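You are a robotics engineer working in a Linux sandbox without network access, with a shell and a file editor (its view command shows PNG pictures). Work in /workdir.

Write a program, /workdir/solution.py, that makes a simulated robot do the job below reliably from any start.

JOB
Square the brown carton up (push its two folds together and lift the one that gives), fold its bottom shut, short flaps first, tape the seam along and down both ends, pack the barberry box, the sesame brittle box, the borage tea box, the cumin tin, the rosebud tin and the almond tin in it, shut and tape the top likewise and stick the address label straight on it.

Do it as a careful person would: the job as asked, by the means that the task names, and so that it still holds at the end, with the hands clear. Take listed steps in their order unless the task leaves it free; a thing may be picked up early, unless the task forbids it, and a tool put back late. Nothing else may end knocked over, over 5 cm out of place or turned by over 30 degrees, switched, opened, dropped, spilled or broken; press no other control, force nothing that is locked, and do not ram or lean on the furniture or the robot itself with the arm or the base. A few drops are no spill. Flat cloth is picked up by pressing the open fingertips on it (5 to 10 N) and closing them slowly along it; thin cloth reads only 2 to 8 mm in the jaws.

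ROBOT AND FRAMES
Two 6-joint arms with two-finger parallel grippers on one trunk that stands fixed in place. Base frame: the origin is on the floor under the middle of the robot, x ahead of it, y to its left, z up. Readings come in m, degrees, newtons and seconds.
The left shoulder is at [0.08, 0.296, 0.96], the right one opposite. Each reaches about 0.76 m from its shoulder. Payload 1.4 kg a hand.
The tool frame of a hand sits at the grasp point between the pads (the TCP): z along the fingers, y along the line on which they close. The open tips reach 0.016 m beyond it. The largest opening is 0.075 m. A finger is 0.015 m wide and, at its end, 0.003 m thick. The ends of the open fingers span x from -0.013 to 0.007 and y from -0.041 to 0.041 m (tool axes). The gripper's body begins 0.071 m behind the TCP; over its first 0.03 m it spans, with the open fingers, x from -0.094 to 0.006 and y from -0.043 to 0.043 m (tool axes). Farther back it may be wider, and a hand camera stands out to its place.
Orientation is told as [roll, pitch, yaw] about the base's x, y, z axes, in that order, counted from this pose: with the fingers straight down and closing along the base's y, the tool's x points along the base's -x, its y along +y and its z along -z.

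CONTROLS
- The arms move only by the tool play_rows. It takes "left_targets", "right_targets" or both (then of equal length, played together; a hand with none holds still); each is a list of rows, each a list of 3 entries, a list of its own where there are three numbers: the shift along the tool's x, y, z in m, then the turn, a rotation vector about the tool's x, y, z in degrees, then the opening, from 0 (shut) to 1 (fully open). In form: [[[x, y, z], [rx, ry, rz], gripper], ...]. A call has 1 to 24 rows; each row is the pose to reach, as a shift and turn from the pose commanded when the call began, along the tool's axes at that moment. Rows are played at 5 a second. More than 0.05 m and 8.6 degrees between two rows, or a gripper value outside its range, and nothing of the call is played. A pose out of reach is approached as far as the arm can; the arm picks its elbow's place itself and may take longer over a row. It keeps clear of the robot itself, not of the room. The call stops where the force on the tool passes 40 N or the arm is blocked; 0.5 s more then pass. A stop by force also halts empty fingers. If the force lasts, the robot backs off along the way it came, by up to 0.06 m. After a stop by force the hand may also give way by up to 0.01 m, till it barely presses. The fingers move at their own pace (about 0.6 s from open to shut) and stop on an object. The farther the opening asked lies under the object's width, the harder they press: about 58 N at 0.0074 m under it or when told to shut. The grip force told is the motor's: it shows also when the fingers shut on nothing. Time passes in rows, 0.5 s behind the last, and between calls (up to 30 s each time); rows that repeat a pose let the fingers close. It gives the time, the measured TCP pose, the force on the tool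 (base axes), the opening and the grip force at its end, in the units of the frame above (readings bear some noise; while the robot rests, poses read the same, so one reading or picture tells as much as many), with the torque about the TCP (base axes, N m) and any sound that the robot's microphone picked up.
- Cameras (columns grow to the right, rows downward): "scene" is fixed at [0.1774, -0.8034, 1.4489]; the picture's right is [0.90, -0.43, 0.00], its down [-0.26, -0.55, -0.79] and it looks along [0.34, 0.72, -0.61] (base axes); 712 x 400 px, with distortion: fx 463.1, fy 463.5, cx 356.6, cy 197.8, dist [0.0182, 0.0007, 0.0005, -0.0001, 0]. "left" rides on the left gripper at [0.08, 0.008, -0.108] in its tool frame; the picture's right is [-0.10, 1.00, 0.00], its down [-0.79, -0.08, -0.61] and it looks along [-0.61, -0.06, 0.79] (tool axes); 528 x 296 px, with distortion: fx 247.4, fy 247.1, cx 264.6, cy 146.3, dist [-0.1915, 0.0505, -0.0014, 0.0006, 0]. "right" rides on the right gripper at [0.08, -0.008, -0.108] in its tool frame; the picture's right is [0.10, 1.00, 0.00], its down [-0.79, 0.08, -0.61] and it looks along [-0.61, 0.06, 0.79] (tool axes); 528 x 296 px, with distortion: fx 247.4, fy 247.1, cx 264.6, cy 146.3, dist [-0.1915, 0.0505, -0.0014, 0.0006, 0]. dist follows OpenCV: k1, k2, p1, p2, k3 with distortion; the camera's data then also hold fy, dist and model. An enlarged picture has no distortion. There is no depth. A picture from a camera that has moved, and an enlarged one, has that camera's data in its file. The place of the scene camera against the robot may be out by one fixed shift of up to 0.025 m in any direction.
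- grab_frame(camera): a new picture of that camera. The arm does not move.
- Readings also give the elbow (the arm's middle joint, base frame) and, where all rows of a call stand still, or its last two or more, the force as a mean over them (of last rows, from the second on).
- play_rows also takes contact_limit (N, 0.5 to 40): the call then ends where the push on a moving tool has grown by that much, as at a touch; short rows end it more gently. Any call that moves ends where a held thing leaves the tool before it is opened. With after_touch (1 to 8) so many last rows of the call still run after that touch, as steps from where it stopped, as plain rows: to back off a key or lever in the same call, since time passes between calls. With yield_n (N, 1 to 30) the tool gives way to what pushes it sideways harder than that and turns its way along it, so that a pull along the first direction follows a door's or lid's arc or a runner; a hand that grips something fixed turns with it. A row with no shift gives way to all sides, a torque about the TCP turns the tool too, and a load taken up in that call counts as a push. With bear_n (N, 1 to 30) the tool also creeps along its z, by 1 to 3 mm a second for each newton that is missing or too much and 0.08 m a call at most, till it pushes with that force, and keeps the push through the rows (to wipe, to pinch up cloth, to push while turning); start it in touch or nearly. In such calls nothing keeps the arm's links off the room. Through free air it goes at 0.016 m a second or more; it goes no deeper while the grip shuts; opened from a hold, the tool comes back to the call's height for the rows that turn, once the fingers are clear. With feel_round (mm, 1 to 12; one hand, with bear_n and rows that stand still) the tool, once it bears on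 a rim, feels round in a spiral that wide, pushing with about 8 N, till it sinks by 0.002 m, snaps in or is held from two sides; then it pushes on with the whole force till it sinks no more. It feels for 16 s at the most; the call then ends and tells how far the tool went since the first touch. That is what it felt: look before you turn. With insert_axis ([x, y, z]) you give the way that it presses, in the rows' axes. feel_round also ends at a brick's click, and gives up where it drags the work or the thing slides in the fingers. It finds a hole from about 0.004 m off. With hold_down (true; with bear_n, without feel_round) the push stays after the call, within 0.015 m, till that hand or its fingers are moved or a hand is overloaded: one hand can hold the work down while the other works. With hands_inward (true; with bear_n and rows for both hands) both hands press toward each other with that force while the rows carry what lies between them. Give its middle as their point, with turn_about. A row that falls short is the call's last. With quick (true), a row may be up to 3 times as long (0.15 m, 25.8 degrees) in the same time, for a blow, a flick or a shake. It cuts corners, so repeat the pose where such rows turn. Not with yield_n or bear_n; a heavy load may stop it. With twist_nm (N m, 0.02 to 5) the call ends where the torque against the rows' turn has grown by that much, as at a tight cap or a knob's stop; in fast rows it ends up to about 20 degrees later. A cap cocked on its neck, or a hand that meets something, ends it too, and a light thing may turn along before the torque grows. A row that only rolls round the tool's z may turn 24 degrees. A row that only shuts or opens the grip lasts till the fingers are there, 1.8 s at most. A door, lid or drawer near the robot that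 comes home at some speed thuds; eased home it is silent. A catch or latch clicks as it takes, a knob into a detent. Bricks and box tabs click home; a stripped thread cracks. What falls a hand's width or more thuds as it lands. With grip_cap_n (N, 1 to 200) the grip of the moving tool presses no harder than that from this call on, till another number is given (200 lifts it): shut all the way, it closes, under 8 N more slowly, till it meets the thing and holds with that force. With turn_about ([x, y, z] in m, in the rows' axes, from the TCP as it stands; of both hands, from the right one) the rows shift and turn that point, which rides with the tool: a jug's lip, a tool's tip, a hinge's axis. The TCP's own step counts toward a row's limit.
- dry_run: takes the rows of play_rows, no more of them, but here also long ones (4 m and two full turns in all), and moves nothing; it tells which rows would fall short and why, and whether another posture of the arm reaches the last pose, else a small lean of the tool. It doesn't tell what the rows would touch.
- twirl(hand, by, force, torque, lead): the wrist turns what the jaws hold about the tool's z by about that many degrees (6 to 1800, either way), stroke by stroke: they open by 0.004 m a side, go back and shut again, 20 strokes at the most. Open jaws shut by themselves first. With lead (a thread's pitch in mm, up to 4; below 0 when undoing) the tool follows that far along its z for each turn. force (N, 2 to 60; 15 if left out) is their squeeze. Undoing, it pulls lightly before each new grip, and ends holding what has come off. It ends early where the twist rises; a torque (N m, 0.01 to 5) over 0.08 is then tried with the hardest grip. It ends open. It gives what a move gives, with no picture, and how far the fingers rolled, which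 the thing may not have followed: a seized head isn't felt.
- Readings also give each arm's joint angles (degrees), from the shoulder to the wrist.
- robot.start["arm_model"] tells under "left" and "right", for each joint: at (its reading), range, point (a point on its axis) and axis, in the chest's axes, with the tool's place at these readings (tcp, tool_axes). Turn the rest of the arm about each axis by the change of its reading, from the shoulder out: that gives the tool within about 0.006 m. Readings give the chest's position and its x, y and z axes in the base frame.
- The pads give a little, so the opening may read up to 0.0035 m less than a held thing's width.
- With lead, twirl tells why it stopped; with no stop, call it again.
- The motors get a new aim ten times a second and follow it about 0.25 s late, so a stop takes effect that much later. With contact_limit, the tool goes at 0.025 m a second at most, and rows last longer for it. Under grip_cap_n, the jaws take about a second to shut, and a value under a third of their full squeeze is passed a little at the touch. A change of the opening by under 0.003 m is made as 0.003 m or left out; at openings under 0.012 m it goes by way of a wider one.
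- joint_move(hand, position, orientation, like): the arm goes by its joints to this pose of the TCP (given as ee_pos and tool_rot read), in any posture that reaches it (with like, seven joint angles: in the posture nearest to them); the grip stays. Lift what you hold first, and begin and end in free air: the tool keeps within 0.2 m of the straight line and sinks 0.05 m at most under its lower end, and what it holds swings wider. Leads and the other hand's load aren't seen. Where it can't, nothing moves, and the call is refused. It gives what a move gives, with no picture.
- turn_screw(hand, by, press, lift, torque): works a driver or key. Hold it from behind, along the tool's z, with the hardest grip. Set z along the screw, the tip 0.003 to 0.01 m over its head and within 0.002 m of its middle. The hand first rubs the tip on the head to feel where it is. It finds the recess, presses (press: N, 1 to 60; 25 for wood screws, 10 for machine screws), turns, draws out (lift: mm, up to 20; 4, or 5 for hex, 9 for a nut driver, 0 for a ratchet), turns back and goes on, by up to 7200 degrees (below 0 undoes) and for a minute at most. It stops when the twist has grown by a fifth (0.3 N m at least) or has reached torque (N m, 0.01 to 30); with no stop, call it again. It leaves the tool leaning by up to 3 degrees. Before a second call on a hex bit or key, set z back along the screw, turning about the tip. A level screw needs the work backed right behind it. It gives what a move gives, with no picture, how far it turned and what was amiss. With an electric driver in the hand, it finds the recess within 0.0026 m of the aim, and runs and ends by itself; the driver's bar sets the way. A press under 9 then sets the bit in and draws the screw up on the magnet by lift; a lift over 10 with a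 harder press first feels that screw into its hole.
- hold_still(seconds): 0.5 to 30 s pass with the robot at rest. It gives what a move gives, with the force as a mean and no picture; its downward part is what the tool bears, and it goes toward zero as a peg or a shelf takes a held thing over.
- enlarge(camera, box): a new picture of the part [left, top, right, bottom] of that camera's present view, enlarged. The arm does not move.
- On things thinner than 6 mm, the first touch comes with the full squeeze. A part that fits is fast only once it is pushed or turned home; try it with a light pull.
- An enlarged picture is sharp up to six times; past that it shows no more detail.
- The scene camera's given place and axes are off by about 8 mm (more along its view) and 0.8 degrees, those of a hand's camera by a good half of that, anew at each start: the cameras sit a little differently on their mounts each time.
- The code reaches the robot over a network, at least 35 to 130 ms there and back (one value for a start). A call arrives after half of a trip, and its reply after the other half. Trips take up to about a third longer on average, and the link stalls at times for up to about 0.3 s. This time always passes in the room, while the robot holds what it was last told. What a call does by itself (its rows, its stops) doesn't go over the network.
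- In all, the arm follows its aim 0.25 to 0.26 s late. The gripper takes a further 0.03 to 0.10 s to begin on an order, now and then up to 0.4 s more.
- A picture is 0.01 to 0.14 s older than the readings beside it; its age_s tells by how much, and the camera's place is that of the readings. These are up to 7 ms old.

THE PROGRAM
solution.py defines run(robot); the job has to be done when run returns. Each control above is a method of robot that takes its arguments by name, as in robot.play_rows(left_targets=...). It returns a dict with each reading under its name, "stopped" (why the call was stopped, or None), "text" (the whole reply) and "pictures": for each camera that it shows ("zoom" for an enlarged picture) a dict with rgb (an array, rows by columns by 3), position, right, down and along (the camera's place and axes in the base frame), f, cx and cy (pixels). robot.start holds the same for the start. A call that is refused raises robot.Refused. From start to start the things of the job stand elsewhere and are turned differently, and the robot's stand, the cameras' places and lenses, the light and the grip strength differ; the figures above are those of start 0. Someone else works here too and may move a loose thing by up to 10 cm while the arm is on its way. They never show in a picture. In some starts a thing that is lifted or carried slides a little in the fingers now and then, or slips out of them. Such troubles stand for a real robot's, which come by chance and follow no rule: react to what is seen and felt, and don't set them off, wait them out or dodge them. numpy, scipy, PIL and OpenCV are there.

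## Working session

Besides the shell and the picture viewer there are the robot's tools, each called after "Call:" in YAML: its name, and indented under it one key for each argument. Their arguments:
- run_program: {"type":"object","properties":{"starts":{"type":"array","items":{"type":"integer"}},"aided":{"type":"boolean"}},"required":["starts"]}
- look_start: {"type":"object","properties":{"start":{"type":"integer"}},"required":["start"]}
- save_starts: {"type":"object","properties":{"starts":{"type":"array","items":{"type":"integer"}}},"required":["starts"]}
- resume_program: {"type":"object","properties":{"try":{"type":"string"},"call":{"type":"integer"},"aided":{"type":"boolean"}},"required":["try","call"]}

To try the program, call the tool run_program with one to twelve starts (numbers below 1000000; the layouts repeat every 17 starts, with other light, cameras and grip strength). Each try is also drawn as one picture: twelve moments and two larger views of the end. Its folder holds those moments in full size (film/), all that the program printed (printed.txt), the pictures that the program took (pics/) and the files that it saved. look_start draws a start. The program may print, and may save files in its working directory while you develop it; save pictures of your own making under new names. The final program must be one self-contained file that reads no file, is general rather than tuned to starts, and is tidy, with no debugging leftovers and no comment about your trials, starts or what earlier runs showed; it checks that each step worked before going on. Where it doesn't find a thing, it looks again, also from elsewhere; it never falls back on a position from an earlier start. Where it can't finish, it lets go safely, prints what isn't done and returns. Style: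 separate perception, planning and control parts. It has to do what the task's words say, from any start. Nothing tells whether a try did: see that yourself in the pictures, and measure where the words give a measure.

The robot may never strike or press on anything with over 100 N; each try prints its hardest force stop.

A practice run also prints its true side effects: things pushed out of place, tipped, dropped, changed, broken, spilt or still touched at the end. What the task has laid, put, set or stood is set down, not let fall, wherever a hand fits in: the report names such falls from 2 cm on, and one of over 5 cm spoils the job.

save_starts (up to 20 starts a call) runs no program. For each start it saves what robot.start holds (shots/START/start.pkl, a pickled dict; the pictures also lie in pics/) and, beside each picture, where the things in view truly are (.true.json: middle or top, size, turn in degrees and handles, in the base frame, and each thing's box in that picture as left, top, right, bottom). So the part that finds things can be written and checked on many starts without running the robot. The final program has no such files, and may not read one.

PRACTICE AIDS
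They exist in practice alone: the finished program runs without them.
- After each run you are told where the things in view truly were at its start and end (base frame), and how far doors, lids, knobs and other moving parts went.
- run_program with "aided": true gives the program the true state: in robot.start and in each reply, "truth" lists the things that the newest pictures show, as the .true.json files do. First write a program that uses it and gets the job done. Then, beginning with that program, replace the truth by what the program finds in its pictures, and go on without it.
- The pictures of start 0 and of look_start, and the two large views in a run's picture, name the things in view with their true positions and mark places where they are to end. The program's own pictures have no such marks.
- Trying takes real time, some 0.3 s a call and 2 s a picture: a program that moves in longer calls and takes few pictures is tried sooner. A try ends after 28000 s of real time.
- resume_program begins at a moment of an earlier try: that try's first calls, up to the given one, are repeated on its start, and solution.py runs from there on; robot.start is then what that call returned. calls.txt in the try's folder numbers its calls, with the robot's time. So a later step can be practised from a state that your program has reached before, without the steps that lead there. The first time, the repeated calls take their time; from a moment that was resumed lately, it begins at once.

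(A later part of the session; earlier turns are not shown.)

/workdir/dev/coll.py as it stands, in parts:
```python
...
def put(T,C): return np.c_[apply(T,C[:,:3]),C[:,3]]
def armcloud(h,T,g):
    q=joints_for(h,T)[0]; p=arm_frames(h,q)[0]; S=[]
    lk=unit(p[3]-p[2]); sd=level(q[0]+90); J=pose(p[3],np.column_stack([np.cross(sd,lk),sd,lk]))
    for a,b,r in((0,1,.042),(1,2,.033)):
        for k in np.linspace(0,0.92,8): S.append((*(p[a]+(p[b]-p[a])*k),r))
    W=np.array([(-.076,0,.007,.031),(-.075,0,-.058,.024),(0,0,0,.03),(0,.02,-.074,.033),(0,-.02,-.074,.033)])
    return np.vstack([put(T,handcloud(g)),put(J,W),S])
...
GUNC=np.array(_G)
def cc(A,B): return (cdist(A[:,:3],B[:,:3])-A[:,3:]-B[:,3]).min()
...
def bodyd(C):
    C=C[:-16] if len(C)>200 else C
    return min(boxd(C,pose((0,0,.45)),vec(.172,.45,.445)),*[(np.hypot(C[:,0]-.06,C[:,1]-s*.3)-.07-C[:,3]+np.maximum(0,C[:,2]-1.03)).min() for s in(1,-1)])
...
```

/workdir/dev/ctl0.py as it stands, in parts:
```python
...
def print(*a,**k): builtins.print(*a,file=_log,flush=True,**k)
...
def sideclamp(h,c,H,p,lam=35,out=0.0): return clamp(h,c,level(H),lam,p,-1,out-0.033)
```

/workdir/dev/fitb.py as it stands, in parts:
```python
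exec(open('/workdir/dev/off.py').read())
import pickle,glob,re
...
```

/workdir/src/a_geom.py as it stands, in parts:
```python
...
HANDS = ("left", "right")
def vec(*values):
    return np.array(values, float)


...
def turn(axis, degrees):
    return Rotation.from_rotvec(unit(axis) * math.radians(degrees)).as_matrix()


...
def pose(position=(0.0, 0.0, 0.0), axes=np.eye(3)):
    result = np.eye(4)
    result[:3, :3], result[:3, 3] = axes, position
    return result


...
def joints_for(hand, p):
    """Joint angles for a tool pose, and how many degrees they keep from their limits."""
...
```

```bash
cd /workdir; cat src/a_geom.py; cat dev/ctl0.py
```

```text
import math

import cv2
import numpy as np
from scipy import ndimage, optimize
from scipy.spatial.transform import Rotation

# ======================================================================================
# Geometry
# ======================================================================================

X, Y, Z = np.eye(3)
FINGERS_DOWN = np.diag([-1.0, 1.0, -1.0])
HANDS = ("left", "right")


def vec(*values):
    return np.array(values, float)


def unit(v):
    return np.asarray(v, float) / np.linalg.norm(v)


def sind(degrees):
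    return math.sin(math.radians(degrees))


def cosd(degrees):
    return math.cos(math.radians(degrees))


def wrap(degrees, period=360.0):
    return (degrees + period / 2) % period - period / 2


def heading(v):
    return math.degrees(math.atan2(v[1], v[0]))


def level(degrees):
    return vec(cosd(degrees), sind(degrees), 0.0)


def turn(axis, degrees):
    return Rotation.from_rotvec(unit(axis) * math.radians(degrees)).as_matrix()


def turn_vector(matrix):
    """The rotation vector of a matrix, in degrees."""
    return Rotation.from_matrix(matrix[:3, :3]).as_rotvec(degrees=True)


def pose(position=(0.0, 0.0, 0.0), axes=np.eye(3)):
    result = np.eye(4)
    result[:3, :3], result[:3, 3] = axes, position
    return result


def inverse(p):
    return pose(-p[:3, :3].T @ p[:3, 3], p[:3, :3].T)


def apply(p, points):
    return np.asarray(points, float) @ p[:3, :3].T + p[:3, 3]


def shifted(p, shift):
    return pose(p[:3, 3] + shift, p[:3, :3])


def turned_about(p, point, axis, degrees):
    r = turn(axis, degrees)
    return pose(point + r @ (p[:3, 3] - point), r @ p[:3, :3])


def blend(a, b, share):
    step = Rotation.from_rotvec(turn_vector(a[:3, :3].T @ b[:3, :3]) * share, degrees=True)
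    return pose(a[:3, 3] + (b[:3, 3] - a[:3, 3]) * share, a[:3, :3] @ step.as_matrix())


def gap(a, b):
    """Distance and angle between two poses."""
    return np.linalg.norm(a[:3, 3] - b[:3, 3]), np.linalg.norm(turn_vector(a[:3, :3].T @ b[:3, :3]))


def tool_axes(along, camera_side):
    """Tool axes with the fingers along one direction and the camera toward another."""
    z = unit(along)
    x = unit(camera_side - z * (z @ camera_side))
    return np.column_stack([x, np.cross(z, x), z])


def from_angles(roll, pitch, yaw):
    return Rotation.from_euler("xyz", [roll, pitch, yaw], degrees=True).as_matrix() @ FINGERS_DOWN


# ======================================================================================
# The arms' kinematics: base yaw, shoulder, elbow, wrist pitch, wrist yaw, roll
# ======================================================================================

ARM_BASE = {"left": vec(0.06, 0.3, 0.96), "right": vec(0.06, -0.3, 0.96)}
SHOULDER_OUT, UPPER_ARM, FOREARM, FOREARM_BEND, WRIST_LINK = 0.02, 0.264, 0.2524, 13.77, 0.074
WRIST_TO_TCP = vec(0.044, 0.0, 0.1666)
JOINT_LOW = vec(-140, -88, 2, -88, -88, -118)
JOINT_HIGH = vec(140, 118, 175, 88, 88, 118)


def joints_for(hand, p):
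    """Joint angles for a tool pose, and how many degrees they keep from their limits."""
    wrist = p[:3, 3] - p[:3, :3] @ WRIST_TO_TCP - ARM_BASE[hand]
    yaw = heading(wrist)
    out, side = level(yaw), level(yaw + 90)
    z = p[:3, 2]
    swing = math.degrees(math.asin(max(-1.0, min(1.0, z @ side))))
    pitch = math.degrees(math.atan2(z @ out, z[2]))
    pitch += 360 * (pitch < -60)
    r = wrist @ out - SHOULDER_OUT - WRIST_LINK * sind(pitch)
    h = wrist[2] - WRIST_LINK * cosd(pitch)
    cosine = (r * r + h * h - UPPER_ARM ** 2 - FOREARM ** 2) / (2 * UPPER_ARM * FOREARM)
    bend = math.degrees(math.acos(max(-1.0, min(1.0, cosine))))
    shoulder = math.degrees(math.atan2(r, h) - math.atan2(FOREARM * sind(bend), UPPER_ARM + FOREARM * cosd(bend)))
    elbow = bend + FOREARM_BEND
    x0 = -sind(pitch) * Z + cosd(pitch) * out
    roll = math.degrees(math.atan2(np.cross(z, x0) @ p[:3, 0], x0 @ p[:3, 0]))
    q = vec(yaw, shoulder, elbow, pitch - shoulder - elbow, swing, roll)
    stretch = (UPPER_ARM + FOREARM - math.hypot(r, h)) * 1000
    return q, min(np.min(q - JOINT_LOW), np.min(JOINT_HIGH - q), stretch)


def arm_frames(hand, q):
    """Shoulder, elbow, wrist pitch and wrist points, and the tool pose, for joint angles."""
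    out, side = level(q[0]), level(q[0] + 90)

    def link(angle):
        return sind(angle) * out + cosd(angle) * Z

    pitch = q[1] + q[2] + q[3]
    shoulder = ARM_BASE[hand] + SHOULDER_OUT * out
    elbow = shoulder + UPPER_ARM * link(q[1])
    knuckle = elbow + FOREARM * link(q[1] + q[2] - FOREARM_BEND)
    wrist = knuckle + WRIST_LINK * link(pitch)
    z = cosd(q[4]) * link(pitch) + sind(q[4]) * side
    x0 = link(pitch + 90)
    x = cosd(q[5]) * x0 + sind(q[5]) * np.cross(z, x0)
    axes = np.column_stack([x, np.cross(z, x), z])
    return np.array([shoulder, elbow, knuckle, wrist]), pose(wrist + axes @ WRIST_TO_TCP, axes)


def reach_margin(hand, poses):
    return min(joints_for(hand, p)[1] for p in poses)


JOINT_STIFFNESS = vec(78, 78, 78, 11, 11, 10)


def jacobian(hand, q):
    here = arm_frames(hand, q)[1]
    columns = []
    for step in np.eye(6) * 0.01:
        there = arm_frames(hand, q + step)[1]
        columns.append(np.r_[np.degrees(there[:3, 3] - here[:3, 3]), turn_vector(there[:3, :3] @ here[:3, :3].T)])
    return np.column_stack(columns) / 0.01


def loaded(hand, p, force, point=None):
    """The command under which the soft arm, held at the pose p, exerts a force at a point."""
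    q = joints_for(hand, p)[0]
    lever = 0.016 * p[:3, 2] if point is None else point - p[:3, 3]
    torques = jacobian(hand, q).T @ np.r_[force, np.cross(lever, force)]
    return arm_frames(hand, q + np.degrees(torques / JOINT_STIFFNESS))[1]

# ---- exploration control
import time, pickle
np.set_printoptions(precision=4,suppress=True,linewidth=160)
REC=[]
class Stop(Exception): pass
class Arms:
    verbose=False; strict=True
    def __init__(s,robot):
        s.robot=robot; s.last=robot.start
        if 'left_ee_pos' not in s.last: s.last=robot.hold_still(seconds=0.5)
        s.cmd={h:s.meas(h) for h in HANDS}
        s.grip={h:(0.0 if s.last[h+'_grip_force']>5 else min(1.0,s.last[h+'_grip_width']/0.075)) for h in HANDS}
        if 'CMD0' in globals(): s.cmd=dict(CMD0); s.grip=dict(GRIP0 or s.grip)
        s.truth={}; s.note(s.last)
    def note(s,r):
        for t in r.get('truth',[]): s.truth[t['name']]=t
    def meas(s,h): return pose(s.last[h+'_ee_pos'],from_angles(*s.last[h+'_tool_rot']))
    def force(s,h): return np.array(s.last[h+'_ft_force'])
    def play(s,paths,grips={},say='',**kw):
        n=max(len(p) for p in paths.values())
        for k in range(0,n,24):
            args={}; ends={}
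            for h,p in paths.items():
                p=(list(p)+[p[-1]]*(n-len(p)))[k:k+24]; inv=inverse(s.cmd[h]); s.grip[h]=grips.get(h,s.grip[h])
                args[h+'_targets']=[[[float(x) for x in (inv@t)[:3,3]],[float(x) for x in turn_vector(inv@t)],float(s.grip[h])] for t in p]; ends[h]=p[-1]
            r=s.robot.play_rows(**args,**kw); s.last=r; s.note(r)
            extra=[l for l in r['text'].split('\n') if not l.startswith(('left_','right_','chest','clock','left joints','right joints'))]
            bad=r['stopped'] or any('short' in l for l in extra)
            for h in paths: s.cmd[h]=s.meas(h) if bad else ends[h]
            if bad or s.verbose: print(f"[{r['clock']}] {say}",*[f"{h[0]} {np.array(r[h+'_ee_pos'])} err{np.round((s.meas(h)[:3,3]-ends[h][:3,3])*1000,1)} {gap(s.meas(h),ends[h])[1]:.1f}d F{s.force(h)} w{r[h+'_grip_width']}" for h in paths],(r['stopped'] or '')[:70],*[l[:150] for l in extra if l!=r['stopped']])
            REC.append((r['clock'],{h:s.cmd[h].copy() for h in HANDS},{k:v for k,v in r.items() if k not in('text','pictures')},bool(bad),dict(s.grip))); pickle.dump(REC,open('moves.pkl','wb'))
            if bad and not r['stopped'] and s.strict: raise Stop()
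            if bad: break
        return r
    def line(s,a,way,step=0.04,ang=8):
        out=[]
        for b in way:
            d,t=gap(a,b); n=int(max(1,math.ceil(d/step-1e-6),math.ceil(t/ang-1e-6)))
            out+=[blend(a,b,k/n) for k in range(1,n+1)]; a=b
        return out
    def jline(s,h,a,b):
        qa,qb=joints_for(h,a)[0],joints_for(h,b)[0]
        pts=[arm_frames(h,qa+(qb-qa)*k/200)[1] for k in range(1,200)]+[b]; out=[]; prev=a
        for i,p in enumerate(pts):
            if i==len(pts)-1 or gap(prev,pts[i+1])[0]>0.04 or gap(prev,pts[i+1])[1]>7.5: out.append(p); prev=p
        return out
    def move(s,step=0.04,ang=8,grips={},say='',joint=False,**kw):
        paths={}
        for h in HANDS:
            if h in kw:
                w=kw.pop(h); w=[w] if isinstance(w,np.ndarray) else w
                m=reach_margin(h,w)
                if m<1: print('  !! margin',h,m,[joints_for(h,t)[0].round() for t in w if joints_for(h,t)[1]<1][:1])
                if joint:
                    paths[h]=[]; a=s.cmd[h]
                    for b in w: paths[h]+=s.jline(h,a,b); a=b
                else: paths[h]=s.line(s.cmd[h],w,step,ang)
        return s.play(paths,grips,say,**kw)
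    def fix(s,h,T):
        e=T[:3,3]-s.meas(h)[:3,3]
        return s.move(**{h:shifted(s.cmd[h],e)},say='fix')
    def setgrip(s,h,g,**kw): return s.play({h:[s.cmd[h]]},{h:g},'grip',**kw)
    def look(s,cam='scene',box=None):
        r=s.robot.enlarge(camera=cam,box=box) if box is not None else s.robot.grab_frame(camera=cam)
        s.note(r); return r
    def zoom(s,pt,half=0.2,cam='scene'):
        p=s.scene if hasattr(s,'scene') else s.look('scene')['pictures']['scene']; s.scene=p
        d=np.array(pt)-p['position']; z=d@p['along']; u=p['cx']+p['f']*(d@p['right'])/z; v=p['cy']+p['f']*(d@p['down'])/z; w=p['f']*half/z
        return s.look('scene',[int(max(0,u-w*1.5)),int(max(0,v-w*.84)),int(min(711,u+w*1.5)),int(min(399,v+w*.84))])
    def state(s,say='',hands=()):
        T=s.truth; c=T.get('brown carton')
        nm=lambda n:''.join(w[0] for w in n[13:].replace(' flap','').split())
        print(f"[{s.last['clock']}]",say,c and (c['centre'],c['yaw'],c['tilt']),' '.join(f"{nm(n)}={t['now']:.0f}" for n,t in sorted(T.items()) if 'now' in t and abs(t['now'])>0.6 and nm(n) not in('bw','lw')),*[f"{h[0]}{s.meas(h)[:3,3]} F{s.force(h)}" for h in hands])
def tip(p,R,back=0.016): return pose(np.array(p)-R[:,2]*back,R)

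import builtins
_log=open('log.txt','w')
def print(*a,**k): builtins.print(*a,file=_log,flush=True,**k)
def zoomat(A,cam,pt,w):
    p=A.look(cam)['pictures'][cam]
    d=np.array(pt)-p['position']; z=d@p['along']; x=d@p['right']/z; y=d@p['down']/z; s=1+p['dist'][0]*(x*x+y*y)+p['dist'][1]*(x*x+y*y)**2
    u=p['cx']+p['f']*x*s; v=p['cy']+p['f']*y*s
    H,W=p['rgb'].shape[:2]; u=min(max(u,w),W-w-1); v=min(max(v,w*.56),H-w*.56-1)
    return A.look(cam,[int(u-w),int(v-w*.56),int(u+w),int(v+w*.56)])
def cframe(A):
    T=A.truth; g=lambda n:T.get('brown carton '+n)
    u=unit(np.array((g('front bottom flap') or {}).get('axis',[0,0,0]))-np.array((g('back bottom flap') or {}).get('axis',[0,0,0]))*0+1e-9)
    v=-unit(np.array((g('right wall') or g('left wall') or g('back wall'))['axis']))
    u=unit(u-v*(u@v))
    return pose(T['brown carton']['centre'],np.column_stack([u,v,np.cross(v,u)*1.0]))
def clamp(hand,c,u,lam,p,cam=-1,out=0.0):
    s=1 if hand=='left' else -1
    v=np.cross(u,Z); n=-Z*cosd(p)+v*sind(p)
    z=-s*u*sind(lam)+n*cosd(lam)
    return pose(c+s*u*(0.11+out)-z*0.016,tool_axes(z,-s*u*cam))
SG={'left':1,'right':-1}
def lean(hand,u,lam,p=0):
    v=np.cross(u,Z); n=-Z*cosd(p)+v*sind(p)
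    return tool_axes(-SG[hand]*u*sind(lam)+n*cosd(lam),-v*cosd(p)-Z*sind(p))
def flapgrip(hand,u,e,beta):
    v=np.cross(u,Z); s=-SG[hand]
    return tool_axes((v*cosd(e)-Z*sind(e))*cosd(beta)+s*u*sind(beta),-s*u)
def side(hand,u,lam,cam=1): return clamp(hand,vec(0,0,0),u,lam,0,cam)[:3,:3]
def centre(A):
    T=A.truth; return (np.array(T['brown carton']['centre'])+T['brown carton back wall']['centre'])/2
def twist(h,hinge,u,a,beta,r=0.055):
    s=SG[h]*u; v=np.cross(u,Z); d=Z*cosd(a)-s*sind(a)
    return pose(hinge+d*r,tool_axes(-d*cosd(beta)+v*sind(beta),-v))
def gunframe(t):
    R=turn(Z,t['yaw']); c=np.array(t['centre']); c[2]=0.77
    return pose(c-R@vec(-0.1425,0.0515,0),R)
def gungrip(flip,tau=0,gx=-0.185,gz=-0.002):
    return pose((gx,0.037,gz),tool_axes(-Z*cosd(tau)+X*sind(tau),X if flip else -X))
def gundown(P,H,psi):
    t=level(H); gx=-Z*cosd(psi)-t*sind(psi); gy=-t*cosd(psi)+Z*sind(psi)
    return pose(P,np.column_stack([gx,gy,np.cross(gx,gy)]))
def jcmd(h,T,loads):
    q=joints_for(h,T)[0]; w=np.zeros(6)
    for f,p in loads: w+=np.r_[f,np.cross(p-T[:3,3],f)]
    return arm_frames(h,q+np.degrees(jacobian(h,q).T@w/JOINT_STIFFNESS))[1]
GW=4.4; GC=vec(-0.125,0.045,0)
def guncmd(G,F,push=vec(0,0,0)): return jcmd('right',G@F,[(Z*GW,apply(G,GC)),(push,G[:3,3])])
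def gunstate(A,F,say='',H=None):
    G=A.meas('right')@inverse(F); t=level(H) if H is not None else X
    print(f"[{A.last['clock']}] {say} roller{G[:3,3]} psi{math.degrees(math.atan2(-G[:3,0]@t,-G[2,0])):.1f} side{math.degrees(math.asin(G[2,2])):.1f} F{A.force('right')} M{A.last['right_wrist_torque']}",*[l for l in A.last['text'].split('\n') if not l.startswith(('left_','right_','chest','clock','left joints','right joints'))])
def tube(A,look=True):
    if look: A.look('scene')
    T=A.truth; c=T['brown carton']; u=level(c['yaw']+180); v=np.cross(u,Z); th=(T.get('brown carton right wall') or T.get('brown carton left wall') or {'now':88})['now']
    w=-u*cosd(th)+v*sind(th); p=np.array(c['centre'])+w*0.075; p[2]=0.915
    return p,u,w,th
def tilted(u,lam,beta,cam=None):
    """fingers down; hand leans toward +u by lam, toward -v (robot) by beta"""
    v=np.cross(u,Z); z=unit(-Z-u*math.tan(math.radians(lam))+v*math.tan(math.radians(beta)))
    return tool_axes(z,-v if cam is None else cam)
def pinch(h,c,u,w,beta=32):
    return pose(c+SG[h]*u*0.108+Z*0.058,tool_axes(-Z*cosd(beta)+w*sind(beta),-w))
def shortpush(h,c,u,a,r=0.06,dv=-0.015,beta=20):
    s=SG[h]*u; v=np.cross(u,Z); n=s*cosd(a)+Z*sind(a); lam=np.interp(a,[0,60,120],[20,20,8])
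    return tip(c+s*0.108+v*dv+(Z*cosd(a)-s*sind(a))*r+n*0.005,tilted(u,SG[h]*lam,beta)),-n
def relax(h,T,m=12):
    sd=level(joints_for(h,T)[0][0]+90)
    for a in range(0,60,3):
        R=turned_about(T,T[:3,3],sd,-a)
        if joints_for(h,R)[1]>=m: return R
    return T
def foldpose(h,c,u,a,lam,beta,g,r=0.052,dv=0.0):
    """outer fingertip on the outer face of the short flap; lam>0 leans outward"""
    s=SG[h]*u; v=np.cross(u,Z); n=s*cosd(a)+Z*sind(a)
    R=turn(np.cross(Z,s),lam)@tool_axes(-Z*cosd(beta)+v*sind(beta),-v); y=R[:,1]*np.sign(R[:,1]@s)
    p=c+s*0.108+v*dv+(Z*cosd(a)-s*sind(a))*r+n*0.002
    return pose(p-R[:,2]*0.016-y*max(g*0.0375,0.002),R),p,-n
def foldrow(h,c,u,a,g,dv=0.0,F=None):
    lam=np.interp(a,[0,12,30,70,130],[0,-5,8,14,8]); beta=np.interp(a,[20,80],[32,21])
    T,p,n=foldpose(h,c,u,a,lam,beta,g,dv=dv); F=np.interp(a,[0,14,90],[0,4.5,7]) if F is None else F
    return loaded(h,T,n*F,p),n*F,T
def backpinch(c,u,du=0.065,lam=36):
    return pose(c+u*du+np.cross(u,Z)*0.075+Z*0.068,tool_axes(-Z*cosd(lam)-u*sind(lam),u))
def longrow(h,c,u,b,F,r=0.058,lam=28,beta=32,du=0.0):
    s=SG[h]*np.cross(u,Z); n=s*cosd(b)+Z*sind(b)
    R=turn(np.cross(Z,s),lam)@tool_axes(-Z*cosd(beta)-u*sind(beta),u)
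    p=c+Z*0.004+s*0.075+u*du+(Z*cosd(b)-s*sind(b))*r+n*0.004
    return loaded(h,tip(p,R),-n*F)
def spanrow(c,u,b,F,du=0.075,r=0.055,beta=30):
    R=tool_axes(-Z*cosd(beta)-u*sind(beta),u); half=0.075-r*sind(b)+0.002*cosd(b)
    return loaded('left',tip(c+u*du+Z*(0.004+r*cosd(b)+0.005),R),-Z*F),min(1,half/0.0375)
def longfold(h,sgn,c,u,b,lam,g,du=0.088,beta=42,r=0.054):
    """hand on the long flap at side sgn (+1 back); lean beta toward its own end; outer fingertip on the outer face"""
    s=sgn*np.cross(u,Z); e=SG[h]*u; n=s*cosd(b)+Z*sind(b)
    R=turn(np.cross(Z,s),lam)@tool_axes(-Z*cosd(beta)-e*sind(beta),e); y=R[:,1]*np.sign(R[:,1]@s)
    p=c+Z*0.004+s*0.075+e*du+(Z*cosd(b)-s*sind(b))*r+n*0.002
    return pose(p-R[:,2]*0.016-y*max(g*0.0375,0.002),R),p,-n
def spanshort(c,u,depth,dv=-0.025,beta=22,lam=0,sgn=-1):
    v=np.cross(u,Z); R=turn(np.cross(Z,u),lam)@tool_axes(-Z*cosd(beta)-sgn*v*sind(beta),sgn*v)
    return tip(c-sgn*v*dv-Z*depth,R)
def frontpush(c,u,b,du,lam,beta,cam,r=0.058):
    s=-np.cross(u,Z); n=s*cosd(b)+Z*sind(b)
    R=turn(np.cross(Z,s),lam)@tool_axes(-Z*cosd(beta)-u*sind(beta),level(heading(u)+cam))
    p=c+Z*0.004+s*0.075+u*du+(Z*cosd(b)-s*sind(b))*r+n*0.004
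    return tip(p,R),p,-n
def rollpinch(sgn,c,u,b,beta=72,du=0.092,r=0.052,extra=0):
    s=sgn*np.cross(u,Z); d=Z*cosd(b)-s*sind(b); e=Z*cosd(b+extra)-s*sind(b+extra)
    return pose(c+Z*0.004+s*0.073+u*du+d*r,tool_axes(-e*cosd(beta)-u*sind(beta),-e))
def presspose(c,u,du,dv,h,lam,beta,cam):
    """fingers down, closing across the seam; hand leans to +u by beta, to the front by lam"""
    R=turn(np.cross(Z,-np.cross(u,Z)),lam)@tool_axes(-Z*cosd(beta)-u*sind(beta),u*cam)
    return tip(c+u*du+np.cross(u,Z)*dv+Z*(0.006+h),R)
def heard(A): return ' '.join(l for l in A.last['text'].split('\n') if l.startswith('heard'))
class Roll:
    def __init__(s,A,c,u,F): s.A=A; s.c=c; s.u=u; s.v=np.cross(u,Z); s.F=F; s.d=np.zeros(3)
    def where(s):
        G=s.A.meas('right')@inverse(s.F); e=G[:3,3]-s.c
        return vec(e@s.u,e@s.v,e[2]),math.degrees(math.atan2(-G[:3,0]@s.u,-G[2,0]))
    def go(s,du,z,psi,a=None,Fn=0,Ft=0,gain=0.6,left=None,step=0.005):
        """a: direction of the push, 0 = along +u, 90 = down, 180 = -u"""
        A=s.A; P=s.c+s.u*du+Z*z; n=0*Z if a is None else s.u*cosd(a)-Z*sind(a); t=np.cross(n,s.v)*-1
        s.d-=n*(s.d@n)
        kw={} if left is None else {'left':left}
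        A.move(right=guncmd(gundown(P+s.d,heading(s.u),psi),s.F,n*Fn+t*Ft),step=step,ang=3,**kw)
        w,ps=s.where(); e=P-(s.c+s.u*w[0]+s.v*w[1]+Z*w[2]); e-=n*(e@n); s.d+=gain*e
        f=A.force('right')
        print(f"[{A.last['clock']}] {du*1000:.0f},{z*1000:.0f} a{a} -> {np.round(w*1000,1)} psi{ps:.0f} F{f@s.u:.1f},{f@s.v:.1f},{f[2]:.1f} d{s.d@s.u*1000:.0f},{s.d[2]*1000:.0f}",heard(A))
CU,CZ,RU,RZ,ARC=0.104,-0.002,0.018,0.020,0.03
def prof(s):
    """s=0 start corner begin; returns du,z,a"""
    if s<=0: return -CU-RU,CZ+s,0
    if s<=ARC: a=90*s/ARC; return -CU-RU*cosd(a),CZ+RZ*sind(a),a
    if s<=ARC+2*CU: return s-ARC-CU,CZ+RZ,90
    du,z,a=prof(2*ARC+2*CU-s); return -du,z,180-a
def progress(du,z):
    if du>0: return 2*ARC+2*CU-progress(-du,z)
    if du>-CU and z>CZ-0.01: return ARC+du+CU
    if z<CZ: return z-CZ
    return ARC*math.degrees(math.atan2((z-CZ)/RZ,(-CU-du)/RU))/90
def follow(R,end,psi,Fn,Ft=3.0,left=None,n=40):
    A=R.A; lat=0
    for k in range(n):
        w,ps=R.where(); s=progress(w[0],w[2])
        if s>end-0.002: return Ft
        corner=min(abs(s-ARC/2),abs(s-1.5*ARC-2*CU))<ARC/2+0.012
        ds=0.005 if corner else 0.012
        du,z,a=prof(s+ds); a=prof(s+ds/2)[2]
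        nn=R.u*cosd(a)-Z*sind(a); t=-np.cross(nn,R.v); lat-=0.4*w[1]; f=nn*Fn(a)+t*Ft
        kw={} if left is None else {'left':left(f)}
        A.move(right=guncmd(gundown(R.c+R.u*du+Z*z+R.v*lat,heading(R.u),psi(s+ds)),R.F,f),step=0.01,ang=4,**kw)
        if A.last['stopped']: raise Stop()
        w,ps=R.where(); s2=progress(w[0],w[2]); g=A.force('right')
        print(f"s{s2*1000:.0f} a{a:.0f} Ft{Ft:.1f} {np.round(w*1000)} psi{ps:.0f} F{g@R.u:.0f},{g[2]:.0f}",heard(A))
        Ft=float(np.clip(Ft+np.clip((s+ds-s2)/ds,-2,1)*0.8,-2,9))
    raise Stop()
def anchor(c,u,du,dv,lam,hd,cam):
    d=level(heading(u)+hd)
    return tip(c+u*du+np.cross(u,Z)*dv+Z*0.006,tool_axes(-Z*cosd(lam)-d*sind(lam),level(heading(u)+cam)))
def sideclamp(h,c,H,p,lam=35,out=0.0): return clamp(h,c,level(H),lam,p,-1,out-0.033)
```

```bash
cd /workdir; cat dev/mk.sh dev/off.py dev/coll.py dev/show.py; for f in c1 c2 c3 g4 g5; do echo "#--- $f"; cat dev/$f.py; done
```

```text
#!/bin/bash
# usage: mk.sh exp.py [try call] -> solution.py for exploration
cd /workdir; cat src/a_geom.py dev/ctl0.py "$1" > solution.py; [ -n "$2" ] && python3 dev/res.py $2 $3 >> solution.py; python3 -m py_compile solution.py
cat >> solution.py <<'EOT'
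_run=run
def run(robot):
    try: _run(robot)
    except Stop: print('STOP')
EOT
import os
exec(open('/workdir/src/a_geom.py').read())
_s=open('/workdir/dev/ctl0.py').read().replace("open('log.txt','w')","__import__('sys').stdout"); exec(_s)
exec(open('/workdir/dev/coll.py').read())
# offline clearance model: clouds of (x,y,z,r)
from scipy.spatial.distance import cdist
def _boxpts(lo,hi,step):
    g=[np.linspace(a,b,max(2,int(round((b-a)/step))+1)) for a,b in zip(lo,hi)]
    P=np.array(np.meshgrid(*g,indexing='ij')).reshape(3,-1).T
    m=np.zeros(len(P),bool)
    for k in range(3): m|=(P[:,k]==lo[k])|(P[:,k]==hi[k])
    return np.c_[P[m],np.zeros(m.sum())]
_H={}
def handcloud(g):
    if g in _H: return _H[g]
    o=g*37.5; P=[]
    for z in np.linspace(16,-60,11):
        xm=np.interp(-z,[-16,24,39,50],[-8,-40,-62,-95]); t=min(23,2+21*(16-z)/61)
        for x in np.linspace(xm,6,max(2,int((6-xm)/14)+1)):
            for s in(-1,1): P+=[(x,s*o,z,0),(x,s*(o+t),z,0)]
    P=np.vstack([P,_boxpts((-95,-41,-85),(6,41,-62),16),[(-44,0,z,28) for z in(-100,-120,-140)],[(x,0,-120,6) for x in range(-10,80,12)],[(92,0,-115,16)]])
    _H[g]=P/1000; return _H[g]
def put(T,C): return np.c_[apply(T,C[:,:3]),C[:,3]]
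def armcloud(h,T,g):
    q=joints_for(h,T)[0]; p=arm_frames(h,q)[0]; S=[]
    lk=unit(p[3]-p[2]); sd=level(q[0]+90); J=pose(p[3],np.column_stack([np.cross(sd,lk),sd,lk]))
    for a,b,r in((0,1,.042),(1,2,.033)):
        for k in np.linspace(0,0.92,8): S.append((*(p[a]+(p[b]-p[a])*k),r))
    W=np.array([(-.076,0,.007,.031),(-.075,0,-.058,.024),(0,0,0,.03),(0,.02,-.074,.033),(0,-.02,-.074,.033)])
    return np.vstack([put(T,handcloud(g)),put(J,W),S])
_G=[(0,0,z,.012) for z in(-.015,0,.015)]+[(-.012,.0256,z,0) for z in(-.024,0,.024)]+[(-.1064+.0545*cosd(a),.0605+.0545*sind(a),z,0) for a in range(0,360,15) for z in(-.03,0,.026)]+[(x,.037,0,.017) for x in np.linspace(-.17,-.285,8)]+[(x,-x*.08-.012,-.03,0) for x in np.linspace(0,-.17,10)]
GUNC=np.array(_G)
def cc(A,B): return (cdist(A[:,:3],B[:,:3])-A[:,3:]-B[:,3]).min()
def boxd(C,T,half):
    d=np.abs(apply(inverse(T),C[:,:3]))-half
    return (np.linalg.norm(np.maximum(d,0),axis=1)+np.minimum(d.max(1),0)-C[:,3]).min()
def bodyd(C):
    C=C[:-16] if len(C)>200 else C
    return min(boxd(C,pose((0,0,.45)),vec(.172,.45,.445)),*[(np.hypot(C[:,0]-.06,C[:,1]-s*.3)-.07-C[:,3]+np.maximum(0,C[:,2]-1.03)).min() for s in(1,-1)])
def flapplates(c,u,zh,ang):
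    """ang: dict l,r,f,b -> (pose, half)"""
    v=np.cross(u,Z); out={}
    for k,(n,w,hw,dz) in dict(l=(u,v,.069,0),r=(-u,v,.069,0),f=(-v,u,.104,.004),b=(v,u,.104,.004)).items():
        d=Z*cosd(ang[k])-n*sind(ang[k]); hp=vec(c[0],c[1],zh+dz)+n*(.108 if k in'lr' else .073)
        out[k]=(pose(hp+d*.0375,np.column_stack([w,d,np.cross(w,d)])),vec(hw,.0375,.002))
    return out
import sys,glob
sys.path.insert(0,'/workdir/dev')
from mont import mont
d=sorted(glob.glob('/workdir/runs/*'))[-1] if len(sys.argv)<4 else glob.glob('/workdir/runs/'+sys.argv[3]+'*')[0]
f=[x for x in sorted(glob.glob(d+'/pics/*.png')) if '/000_' not in x and '_scene' not in x][-int(__import__('os').environ.get('N',99)):]
mont(f,'/workdir/view/a.png',int(sys.argv[1]),float(sys.argv[2]),[x.split('/')[-1] for x in f]); print(d,len(f))
#--- c1
def run(robot):
    A=Arms(robot); A.setgrip('right',1.0); A.move(right=shifted(turned_about(A.cmd['right'],A.cmd['right'][:3,3],Y,-15),Z*0.08))
    c,u,w,th=tube(A); A.state('free')
    pin=lambda h,c,u,w: shifted(pinch(h,c,u,w),Z*0.008-w*0.008)
    P={h:pin(h,c,u,w) for h in HANDS}
    A.move(**{h:relax(h,shifted(P[h],Z*0.08)) for h in HANDS},joint=True,grips={'left':0.6,'right':0.6})
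    A.move(**{h:[relax(h,shifted(P[h],Z*0.04),6),P[h]] for h in HANDS},step=0.02); A.move(**P,grips={'left':0,'right':0},grip_cap_n=25); A.move(**P); A.state('pinched',HANDS)
    c2=vec(0.42,0,0.915); u2=level(95)
    W={h:[] for h in HANDS}
    for k in np.linspace(0,1,9)[1:]:
        uu=level(heading(u)+(95-heading(u))*k); t=th+(90-th)*k; ww=-uu*cosd(t)+np.cross(uu,Z)*sind(t)
        for h in HANDS: W[h].append(pin(h,c+(c2-c)*k+Z*0.008*(k<1),uu,ww))
    A.move(**W,step=0.015)
    dv=0; v=np.cross(u2,Z)
    for k in range(3):
        th=tube(A)[3]; A.state('square',HANDS); dv+=(90-th)*0.0036
        if abs(90-th)<1: break
        A.move(**{h:shifted(W[h][-1],SG[h]*v*dv/2) for h in HANDS})
    h,o='left','right'; PR=A.cmd[o]
    for a,g in ((6,0),(12,0),(18,0.25),(30,0.55),(45,0.55),(60,0.55),(75,0.55),(90,0.55),(105,0.55),(120,0.55),(135,0.55)):
        C,f,T=foldrow(h,c2,u2,a,g,dv/2); f[2]=0
        A.move(left=C,right=loaded(o,PR,-f-Z*4),grips={h:g},step=0.008); A.state(a,HANDS[:1])
    A.zoom(c2,0.15)
    A.move(left=[foldrow(h,c2,u2,a,g,dv/2,0)[0] for a in(110,90,70,50,35)],step=0.015); A.state('up'); A.zoom(c2,0.15)
#--- c2
def run(robot):
    A=Arms(robot); c,u,w,th=tube(A); A.state('start',HANDS)
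    bp=lambda c,u: longfold('left',1,c,u,0,0,0,0.085,50,0.05)[0]
    B=bp(c,u)
    A.move(left=[shifted(A.cmd['left'],Z*0.06),relax('left',shifted(B,Z*0.06))],grips={'left':0.6}); A.move(left=[relax('left',shifted(B,Z*0.04),5),B],step=0.02); A.setgrip('left',0.0); A.move(left=B); A.state('anchored',HANDS); print(A.last['left_grip_width'])
    c2=vec(0.42,0,0.915); u2=level(95); h,o='right','left'; dv=-0.005
    for aa in (((6,0),(12,0)),((18,0.25),),((30,0.55),(45,0.55),(60,0.55),(75,0.55),(90,0.55),(105,0.55),(120,0.55))):
        R=[foldrow(h,c2,u2,a,g,dv) for a,g in aa]; g=aa[0][1]
        A.move(right=[r[0] for r in R],left=[loaded(o,B,-r[1]*vec(1,1,0)-Z*4) for r in R],grips={h:g},step=0.008)
    A.state('over',HANDS[1:])
    A.move(right=[foldrow(h,c2,u2,a,g,dv,0)[0] for a in(110,90,70,50,35)],left=B,step=0.015); A.move(right=shifted(A.cmd[h],Z*0.07)); A.move(right=pose((0.33,-0.25,1.0),from_angles(0,-25,0)),joint=True,grips={h:1})
    c,u,w,th=tube(A); A.state('up')
    c3=vec(0.44,0,0.915); u3=level(150)
    A.move(left=[bp(c+(c3-c)*k+Z*0.002*(k<1),level(heading(u)+(150-heading(u))*k)) for k in np.linspace(0.1,1,10)],step=0.015)
    c,u,w,th=tube(A); A.state('turned'); print(c)
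    S=spanshort(c,u,0.012,-0.022,25,0)
    A.move(right=shifted(S,-S[:3,2]*0.08+Z*0.04),joint=True); A.move(right=[shifted(S,-S[:3,2]*0.08),S],step=0.015); A.state('span',HANDS); A.look('right')
    h='left'
    for b,lam,g,F in ((10,-13,0,0),(20,-26,0,0),(36,-42,0,0),(45,-25,0.45,7),(60,-5,0.45,8),(75,5,0.45,9),(90,15,0,12)):
        T,p,n=longfold(h,1,c3,u3,b,lam,g,0.085,50,0.05)
        A.move(left=loaded(h,T,n*F-Z*(8 if b<70 else 3),p),grips={h:g},step=0.008,ang=5); A.state(b,HANDS)
        if b==36: A.zoom(c,0.15)
    A.zoom(c,0.15)
    A.move(right=shifted(S,-S[:3,2]*0.1),step=0.015); A.state('out',HANDS)
#--- c3
def tipof(T): return T[:3,3]+T[:3,2]*0.016
def run(robot):
    A=Arms(robot); c,u,w,th=tube(A); A.state('start',HANDS)
    c3=vec(0.44,0,0.915); u3=level(150); v=np.cross(u3,Z); S=A.cmd['right']
    A.setgrip('left',0.0,grip_cap_n=8)
    for b,lam,g,F in ((50,-40,0.11,9),(62,-36,0.23,11),(72,-28,0.36,12)):
        T,p,n=longfold('left',1,c3,u3,b,lam,g,0.085,50,0.05)
        A.move(left=loaded('left',T,-Z*F,p),step=0.008,ang=5); A.look(); A.state(b,HANDS[:1]); print(A.last['left_grip_width'],A.last['left_grip_force'],(tipof(A.meas('left'))-tipof(T))*1000)
    A.zoom(c,0.15)
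    A.move(right=shifted(S,-S[:3,2]*0.11),step=0.015); c,u,w,th=tube(A); A.state('out')
    for b,lam,be,g,F in ((74,-22,48,0.55,12),(82,-5,42,0.55,14),(90,15,35,0.55,22),(90,18,35,0,24)):
        T,p,n=longfold('left',1,c3,u3,b,lam,g,0.085,be,0.05)
        A.move(left=loaded('left',T,-Z*F,p),grips={'left':g},step=0.008,ang=5); A.look(); A.state(b,HANDS[:1])
    L=T; c,u,w,th=tube(A); v=np.cross(u,Z)
    fp=lambda b: frontpush(c,u,b,0.045,40,-22,0,0.06)
    T0=fp(0)[0]
    A.move(right=[relax('right',shifted(T0,Z*0.05-v*0.03)),shifted(T0,-v*0.02)],joint=True,grips={'right':0})
    F=0
    for b in (0,8,16,26,36,48,60,72,84,90):
        T,pp,nn=fp(b); F+=3 if b==8 else 1.5 if 8<b<30 else 0; f=nn*F
        A.move(right=loaded('right',T,f,pp),left=loaded('left',L,-Z*24-f*vec(1,1,0)*0.7,p),step=0.008); A.look()
        e=tipof(T)-tipof(A.meas('right')); lag=e@nn; A.state(f"{b} F{F:.1f} lag{lag*1000:.1f} slide{e@np.cross(u,nn)*1000:.1f}")
        if b: F=min(16,max(2,F+lag*350))
    A.zoom(c,0.15); TR=T; A.move(right=loaded('right',T,-Z*15,pp))
    for lam,g,F in((18,0.6,14),(0,0.6,22)):
        T,p,n=longfold('left',1,c3,u3,90,lam,g,0.085,35,0.05)
        A.move(left=loaded('left',T,n*F,p if lam else None),grips={'left':g},step=0.008,ang=5); A.look(); A.state(lam,HANDS)
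    A.move(right=shifted(TR,-TR[:3,2]*0.1),step=0.015); A.look(); A.state('out',HANDS); A.zoom(c,0.15)
#--- g4
def run(robot):
    A=Arms(robot); h='right'
    G=gunframe({'centre':[0.457,-0.279,0.769],'yaw':-1})
    N=gungrip(False,0,-0.215)
    A.move(right=[pose((0.36,-0.22,1.0),from_angles(0,-15,0)),shifted(G@N,Z*0.1)],joint=True,grips={h:1})
    A.move(right=G@N); A.fix(h,G@N); A.setgrip(h,0.0,grip_cap_n=200)
    A.move(right=guncmd(shifted(G,Z*0.04),N))
    G2=pose((0.44,-0.21,0.77),turn(Z,70))
    A.move(right=guncmd(shifted(G2,Z*0.04),N)); A.move(right=guncmd(shifted(G2,-Z*0.002),N),step=0.015); A.move(right=G2@N); A.setgrip(h,1.0)
    A.move(right=shifted(G2@N,Z*0.1)); A.look('right'); print(A.truth.get('red tape gun'))
    G2=gunframe(A.truth['red tape gun']); F=gungrip(True,20)
    A.move(right=shifted(G2@F,Z*0.1),joint=True)
    A.move(right=G2@F); A.fix(h,G2@F); A.setgrip(h,0.0); print(A.last['right_grip_width']); A.look('right')
    A.move(right=guncmd(shifted(G2,Z*0.15),F))
    c,u,w,th=tube(A); H=heading(u)
    D=gundown(c-u*0.17-np.cross(u,Z)*0.1+Z*0.02,H,0)
    A.move(right=guncmd(D,F),joint=True); D=gundown(c-u*0.16-Z*0.045,H,0); A.move(right=guncmd(D,F)); gunstate(A,F,'ready',H); A.look('right'); print(A.truth.get('red tape gun'),c,H); A.zoom(D[:3,3]+Z*0.05,0.15)
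#--- g5
def run(robot):
    A=Arms(robot); h='right'; F=gungrip(True,20)
    c=vec(0.440,-0.012,0.915); u=level(151); v=np.cross(u,Z); R=Roll(A,c-u*0.006-v*0.005-Z*0.0065,u,F); R.d=-Z*0.005
    R.go(0.12,-0.058,56,180,5,gain=0.3)
    for psi in(48,42,36,30,24,18):
        b=0.0256*cosd(psi)-0.012*sind(psi)
        R.go(0.108+max(0.012,b),-0.058,psi,180,5,gain=0.3)
        if 'snap' in heard(A): break
    A.zoom(c+u*0.11,0.08)
    R.go(0.15,-0.058,psi); R.go(0.17,-0.03,psi); A.zoom(c+u*0.11,0.1)
    LM=A.meas('left'); A.move(left=shifted(LM,Z*0.05))
    A.move(right=guncmd(gundown(c+u*0.1-v*0.16+Z*0.06,151,10),F))
    A.move(left=pose((0.25,0.18,0.93),tool_axes(-u*0.5-Z,u)),joint=True); A.look('left')
```

View /workdir/start0/pics/000_scene.png

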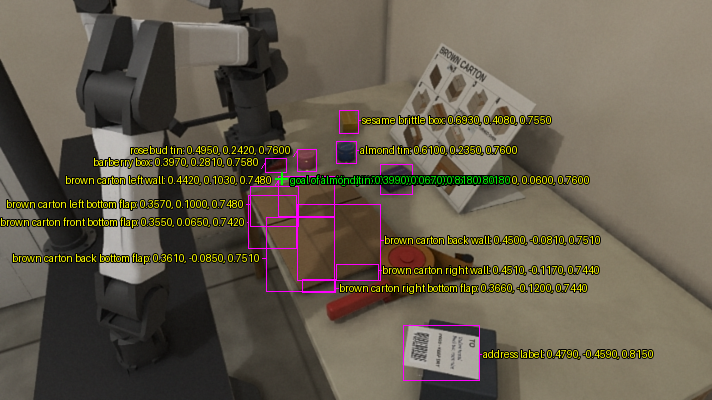

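```bash
cd /workdir; python3 -c "
import json
d=json.load(open('shots/13/pics/000_scene.true.json'))
for t in d['things']: print({k:v for k,v in t.items() if k not in ('box',)})
" | cut -c1-330; cat dev/res.py; cat dev/log.sh
```

```text
{'name': 'brown carton', 'centre': [0.398, 0.084, 0.742], 'size': [0.22, 0.101, 0.004], 'yaw': -90.0, 'tilt': 0, 'foot_top_z': [0.74, 0.743]}
{'name': 'barberry box', 'centre': [0.627, 0.404, 0.758], 'size': [0.084, 0.05, 0.036], 'yaw': -34.0, 'tilt': 0, 'foot_top_z': [0.74, 0.776]}
{'name': 'brown carton inside', 'top': [0.353, 0.084, 0.818], 'size': [0.208, 0.138], 'yaw': -90.0}
{'name': 'sesame brittle box', 'centre': [0.387, 0.292, 0.755], 'size': [0.09, 0.048, 0.03], 'yaw': 38.0, 'tilt': 0, 'foot_top_z': [0.74, 0.77]}
{'name': 'borage tea box', 'centre': [0.587, 0.266, 0.76], 'size': [0.072, 0.046, 0.04], 'yaw': -62.0, 'tilt': 0, 'foot_top_z': [0.74, 0.78]}
{'name': 'cumin tin', 'centre': [0.424, 0.397, 0.759], 'size': [0.05, 0.05, 0.038], 'yaw': -56.0, 'tilt': 0, 'foot_top_z': [0.74, 0.778]}
{'name': 'rosebud tin', 'centre': [0.282, 0.316, 0.76], 'size': [0.052, 0.052, 0.04], 'yaw': 137.0, 'tilt': 0, 'foot_top_z': [0.74, 0.78]}
{'name': 'almond tin', 'centre': [0.305, 0.409, 0.76], 'size': [0.054, 0.054, 0.04], 'yaw': -60.0, 'tilt': 0, 'foot_top_z': [0.74, 0.78]}
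{'name': 'address label', 'centre': [0.558, -0.449, 0.815], 'size': [0.076, 0.114, 0.0], 'yaw': -81.0, 'tilt': 0, 'foot_top_z': [0.814, 0.816]}
{'name': 'brown carton back bottom flap', 'centre': [0.308, -0.065, 0.751], 'handles': [[0.278, -0.101, 0.751]], 'moves': 'turns', 'axis': [-0.01, -1.0, 0.0], 'pivot': [0.346, -0.065, 0.751], 'now': 0.0, 'shut_open': [90.0, 0.0]}
{'name': 'brown carton right bottom flap', 'centre': [0.311, -0.1, 0.744], 'handles': [[0.282, -0.076, 0.744]], 'moves': 'turns', 'axis': [0.01, 1.0, -0.03], 'pivot': [0.35, -0.101, 0.744], 'now': -0.0, 'shut_open': [90.0, 0.0]}
{'name': 'brown carton front bottom flap', 'centre': [0.309, 0.085, 0.742], 'handles': [[0.279, 0.121, 0.742]], 'moves': 'turns', 'axis': [0.01, 1.0, 0.0], 'pivot': [0.347, 0.084, 0.742], 'now': 0.0, 'shut_open': [90.0, 0.0]}
{'name': 'brown carton left bottom flap', 'centre': [0.313, 0.12, 0.748], 'handles': [[0.283, 0.096, 0.749]], 'moves': 'turns', 'axis': [-0.01, -1.0, 0.03], 'pivot': [0.351, 0.12, 0.748], 'now': 0.0, 'shut_open': [90.0, 0.0]}
{'name': 'brown carton back wall', 'centre': [0.397, -0.066, 0.751], 'moves': 'turns', 'axis': [-1.0, 0.01, 0.0], 'pivot': [0.396, -0.176, 0.749], 'now': 178.0, 'shut_open': [90.0, 0.0]}
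{'name': 'brown carton right wall', 'centre': [0.396, -0.101, 0.744], 'moves': 'turns', 'axis': [-1.0, 0.01, 0.0], 'pivot': [0.397, -0.026, 0.743], 'now': 2.0, 'shut_open': [90.0, 0.0]}
{'name': 'brown carton left wall', 'centre': [0.398, 0.119, 0.748], 'moves': 'turns', 'axis': [-1.0, 0.01, 0.0], 'pivot': [0.397, 0.044, 0.749], 'now': 2.0, 'shut_open': [90.0, 0.0]}
import sys,glob,pickle,numpy as np
d=glob.glob('/workdir/runs/'+sys.argv[1]+'*')[0]; call=int(sys.argv[2])
t=[float(l.split()[1]) for l in open(d+'/calls.txt') if l.split() and l.split()[0]==str(call)][0]
R=pickle.load(open(glob.glob(d+'/**/moves.pkl',recursive=True)[0],'rb'))
r=[x for x in R if x[0]<=t+0.06][-1]
print('CMD0={'+','.join(f"'{h}':np.array({r[1][h].tolist()})" for h in r[1])+'}')
print('GRIP0=',r[4] if len(r)>4 else None)
#!/bin/bash
cd /workdir; d=$(ls -d runs/${1}* | tail -1); echo $d; cat $(find $d -name log.txt) | cut -c1-260; tail -n 12 $d/printed.txt
```

```bash
cd /workdir; cat >> dev/ctl0.py <<'EOT'
def rollpath(c0,H0,c1,H1,zl,p0=58,p1=-32,n=10,lam=55,off=vec(0,0,0)):
    """rows of (centre,H,p) for one quarter turn"""
    out=[(c0+Z*(zl-c0[2])*k,H0,p0) for k in(0.5,1)]
    for k in np.linspace(0,1,n+1)[1:]:
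        c=c0+(c1-c0)*k; c[2]=zl; out.append((c,H0+(H1-H0)*min(1,k*1.6),p0+(p1-p0)*k))
    out+=[(c1+Z*(zl-c1[2])*k,H1,p1) for k in(0.5,0.2,0)]
    return out
EOT
cat > dev/t0.py <<'EOT'
exec(open('/workdir/dev/off.py').read())
G2=pose((0.44,-0.21,0.77),turn(Z,70)); GUN=put(G2,GUNC)
for nm,P in (('s1',rollpath(vec(.425,-.006,.86),64,vec(.40,0,.85),90,0.885)),('s2',rollpath(vec(.385,0,.85),90,vec(.40,0,.815),90,0.875))):
  for c,H,p in [(P[0][0]-Z*0.012,P[0][1],P[0][2])]+P:
    T={h:sideclamp(h,c,H,p,55) for h in HANDS}; C={h:armcloud(h,T[h],0.6) for h in HANDS}
    print(nm,c.round(3),round(H),round(p),[round(joints_for(h,T[h])[1]) for h in HANDS],'body',[round(bodyd(C[h])*1000) for h in HANDS],'low',[round((C[h][:,2]-C[h][:,3]).min(),3) for h in HANDS],'gun',round(cc(C['right'],GUN)*1000))
EOT
python3 dev/t0.py
```

```text
s1 [ 0.425 -0.006  0.86 ] 64 58 [9, 14] body [172, 30] low [np.float64(0.837), np.float64(0.837)] gun 52
s1 [ 0.425 -0.006  0.872] 64 58 [9, 14] body [176, 42] low [np.float64(0.849), np.float64(0.849)] gun 63
s1 [ 0.425 -0.006  0.885] 64 58 [9, 14] body [177, 54] low [np.float64(0.862), np.float64(0.862)] gun 75
s1 [ 0.422 -0.005  0.885] 68 49 [16, 17] body [173, 69] low [np.float64(0.863), np.float64(0.863)] gun 73
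s1 [ 0.42  -0.005  0.885] 72 40 [23, 21] body [174, 82] low [np.float64(0.865), np.float64(0.865)] gun 73
s1 [ 0.418 -0.004  0.885] 76 31 [31, 28] body [180, 119] low [np.float64(0.868), np.float64(0.868)] gun 73
s1 [ 0.415 -0.004  0.885] 81 22 [36, 36] body [189, 160] low [np.float64(0.869), np.float64(0.869)] gun 73
s1 [ 0.412 -0.003  0.885] 85 13 [37, 44] body [196, 175] low [np.float64(0.869), np.float64(0.869)] gun 74
s1 [ 0.41  -0.002  0.885] 89 4 [37, 38] body [194, 189] low [np.float64(0.869), np.float64(0.869)] gun 76
s1 [ 0.408 -0.002  0.885] 90 -5 [35, 34] body [194, 194] low [np.float64(0.869), np.float64(0.869)] gun 76
s1 [ 0.405 -0.001  0.885] 90 -14 [32, 32] body [198, 198] low [np.float64(0.869), np.float64(0.869)] gun 76
s1 [ 0.402 -0.001  0.885] 90 -23 [29, 29] body [203, 203] low [np.float64(0.869), np.float64(0.869)] gun 75
s1 [0.4   0.    0.885] 90 -32 [17, 17] body [205, 205] low [np.float64(0.868), np.float64(0.868)] gun 75
s1 [0.4   0.    0.867] 90 -32 [20, 20] body [205, 205] low [np.float64(0.85), np.float64(0.85)] gun 58
s1 [0.4   0.    0.857] 90 -32 [22, 22] body [205, 205] low [np.float64(0.84), np.float64(0.84)] gun 48
s1 [0.4  0.   0.85] 90 -32 [23, 23] body [205, 205] low [np.float64(0.833), np.float64(0.833)] gun 42
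s2 [0.385 0.    0.85 ] 90 58 [12, 12] body [28, 28] low [np.float64(0.827), np.float64(0.827)] gun 39
s2 [0.385 0.    0.862] 90 58 [12, 12] body [39, 39] low [np.float64(0.839), np.float64(0.839)] gun 51
s2 [0.385 0.    0.875] 90 58 [13, 13] body [51, 51] low [np.float64(0.852), np.float64(0.852)] gun 64
s2 [0.386 0.    0.875] 90 49 [17, 17] body [74, 74] low [np.float64(0.853), np.float64(0.853)] gun 64
s2 [0.388 0.    0.875] 90 40 [24, 24] body [94, 94] low [np.float64(0.855), np.float64(0.855)] gun 64
s2 [0.39  0.    0.875] 90 31 [31, 31] body [131, 131] low [np.float64(0.858), np.float64(0.858)] gun 64
s2 [0.391 0.    0.875] 90 22 [38, 38] body [150, 150] low [np.float64(0.859), np.float64(0.859)] gun 64
s2 [0.392 0.    0.875] 90 13 [40, 40] body [165, 165] low [np.float64(0.859), np.float64(0.859)] gun 64
s2 [0.394 0.    0.875] 90 4 [37, 37] body [175, 175] low [np.float64(0.859), np.float64(0.859)] gun 65
s2 [0.396 0.    0.875] 90 -5 [35, 35] body [181, 181] low [np.float64(0.859), np.float64(0.859)] gun 65
s2 [0.397 0.    0.875] 90 -14 [32, 32] body [189, 189] low [np.float64(0.859), np.float64(0.859)] gun 65
s2 [0.398 0.    0.875] 90 -23 [30, 30] body [198, 198] low [np.float64(0.859), np.float64(0.859)] gun 65
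s2 [0.4   0.    0.875] 90 -32 [19, 19] body [205, 205] low [np.float64(0.858), np.float64(0.858)] gun 65
s2 [0.4   0.    0.845] 90 -32 [24, 24] body [205, 205] low [np.float64(0.828), np.float64(0.828)] gun 37
s2 [0.4   0.    0.827] 90 -32 [27, 27] body [205, 205] low [np.float64(0.81), np.float64(0.81)] gun 21
s2 [0.4   0.    0.815] 90 -32 [28, 28] body [205, 205] low [np.float64(0.798), np.float64(0.798)] gun 12
```

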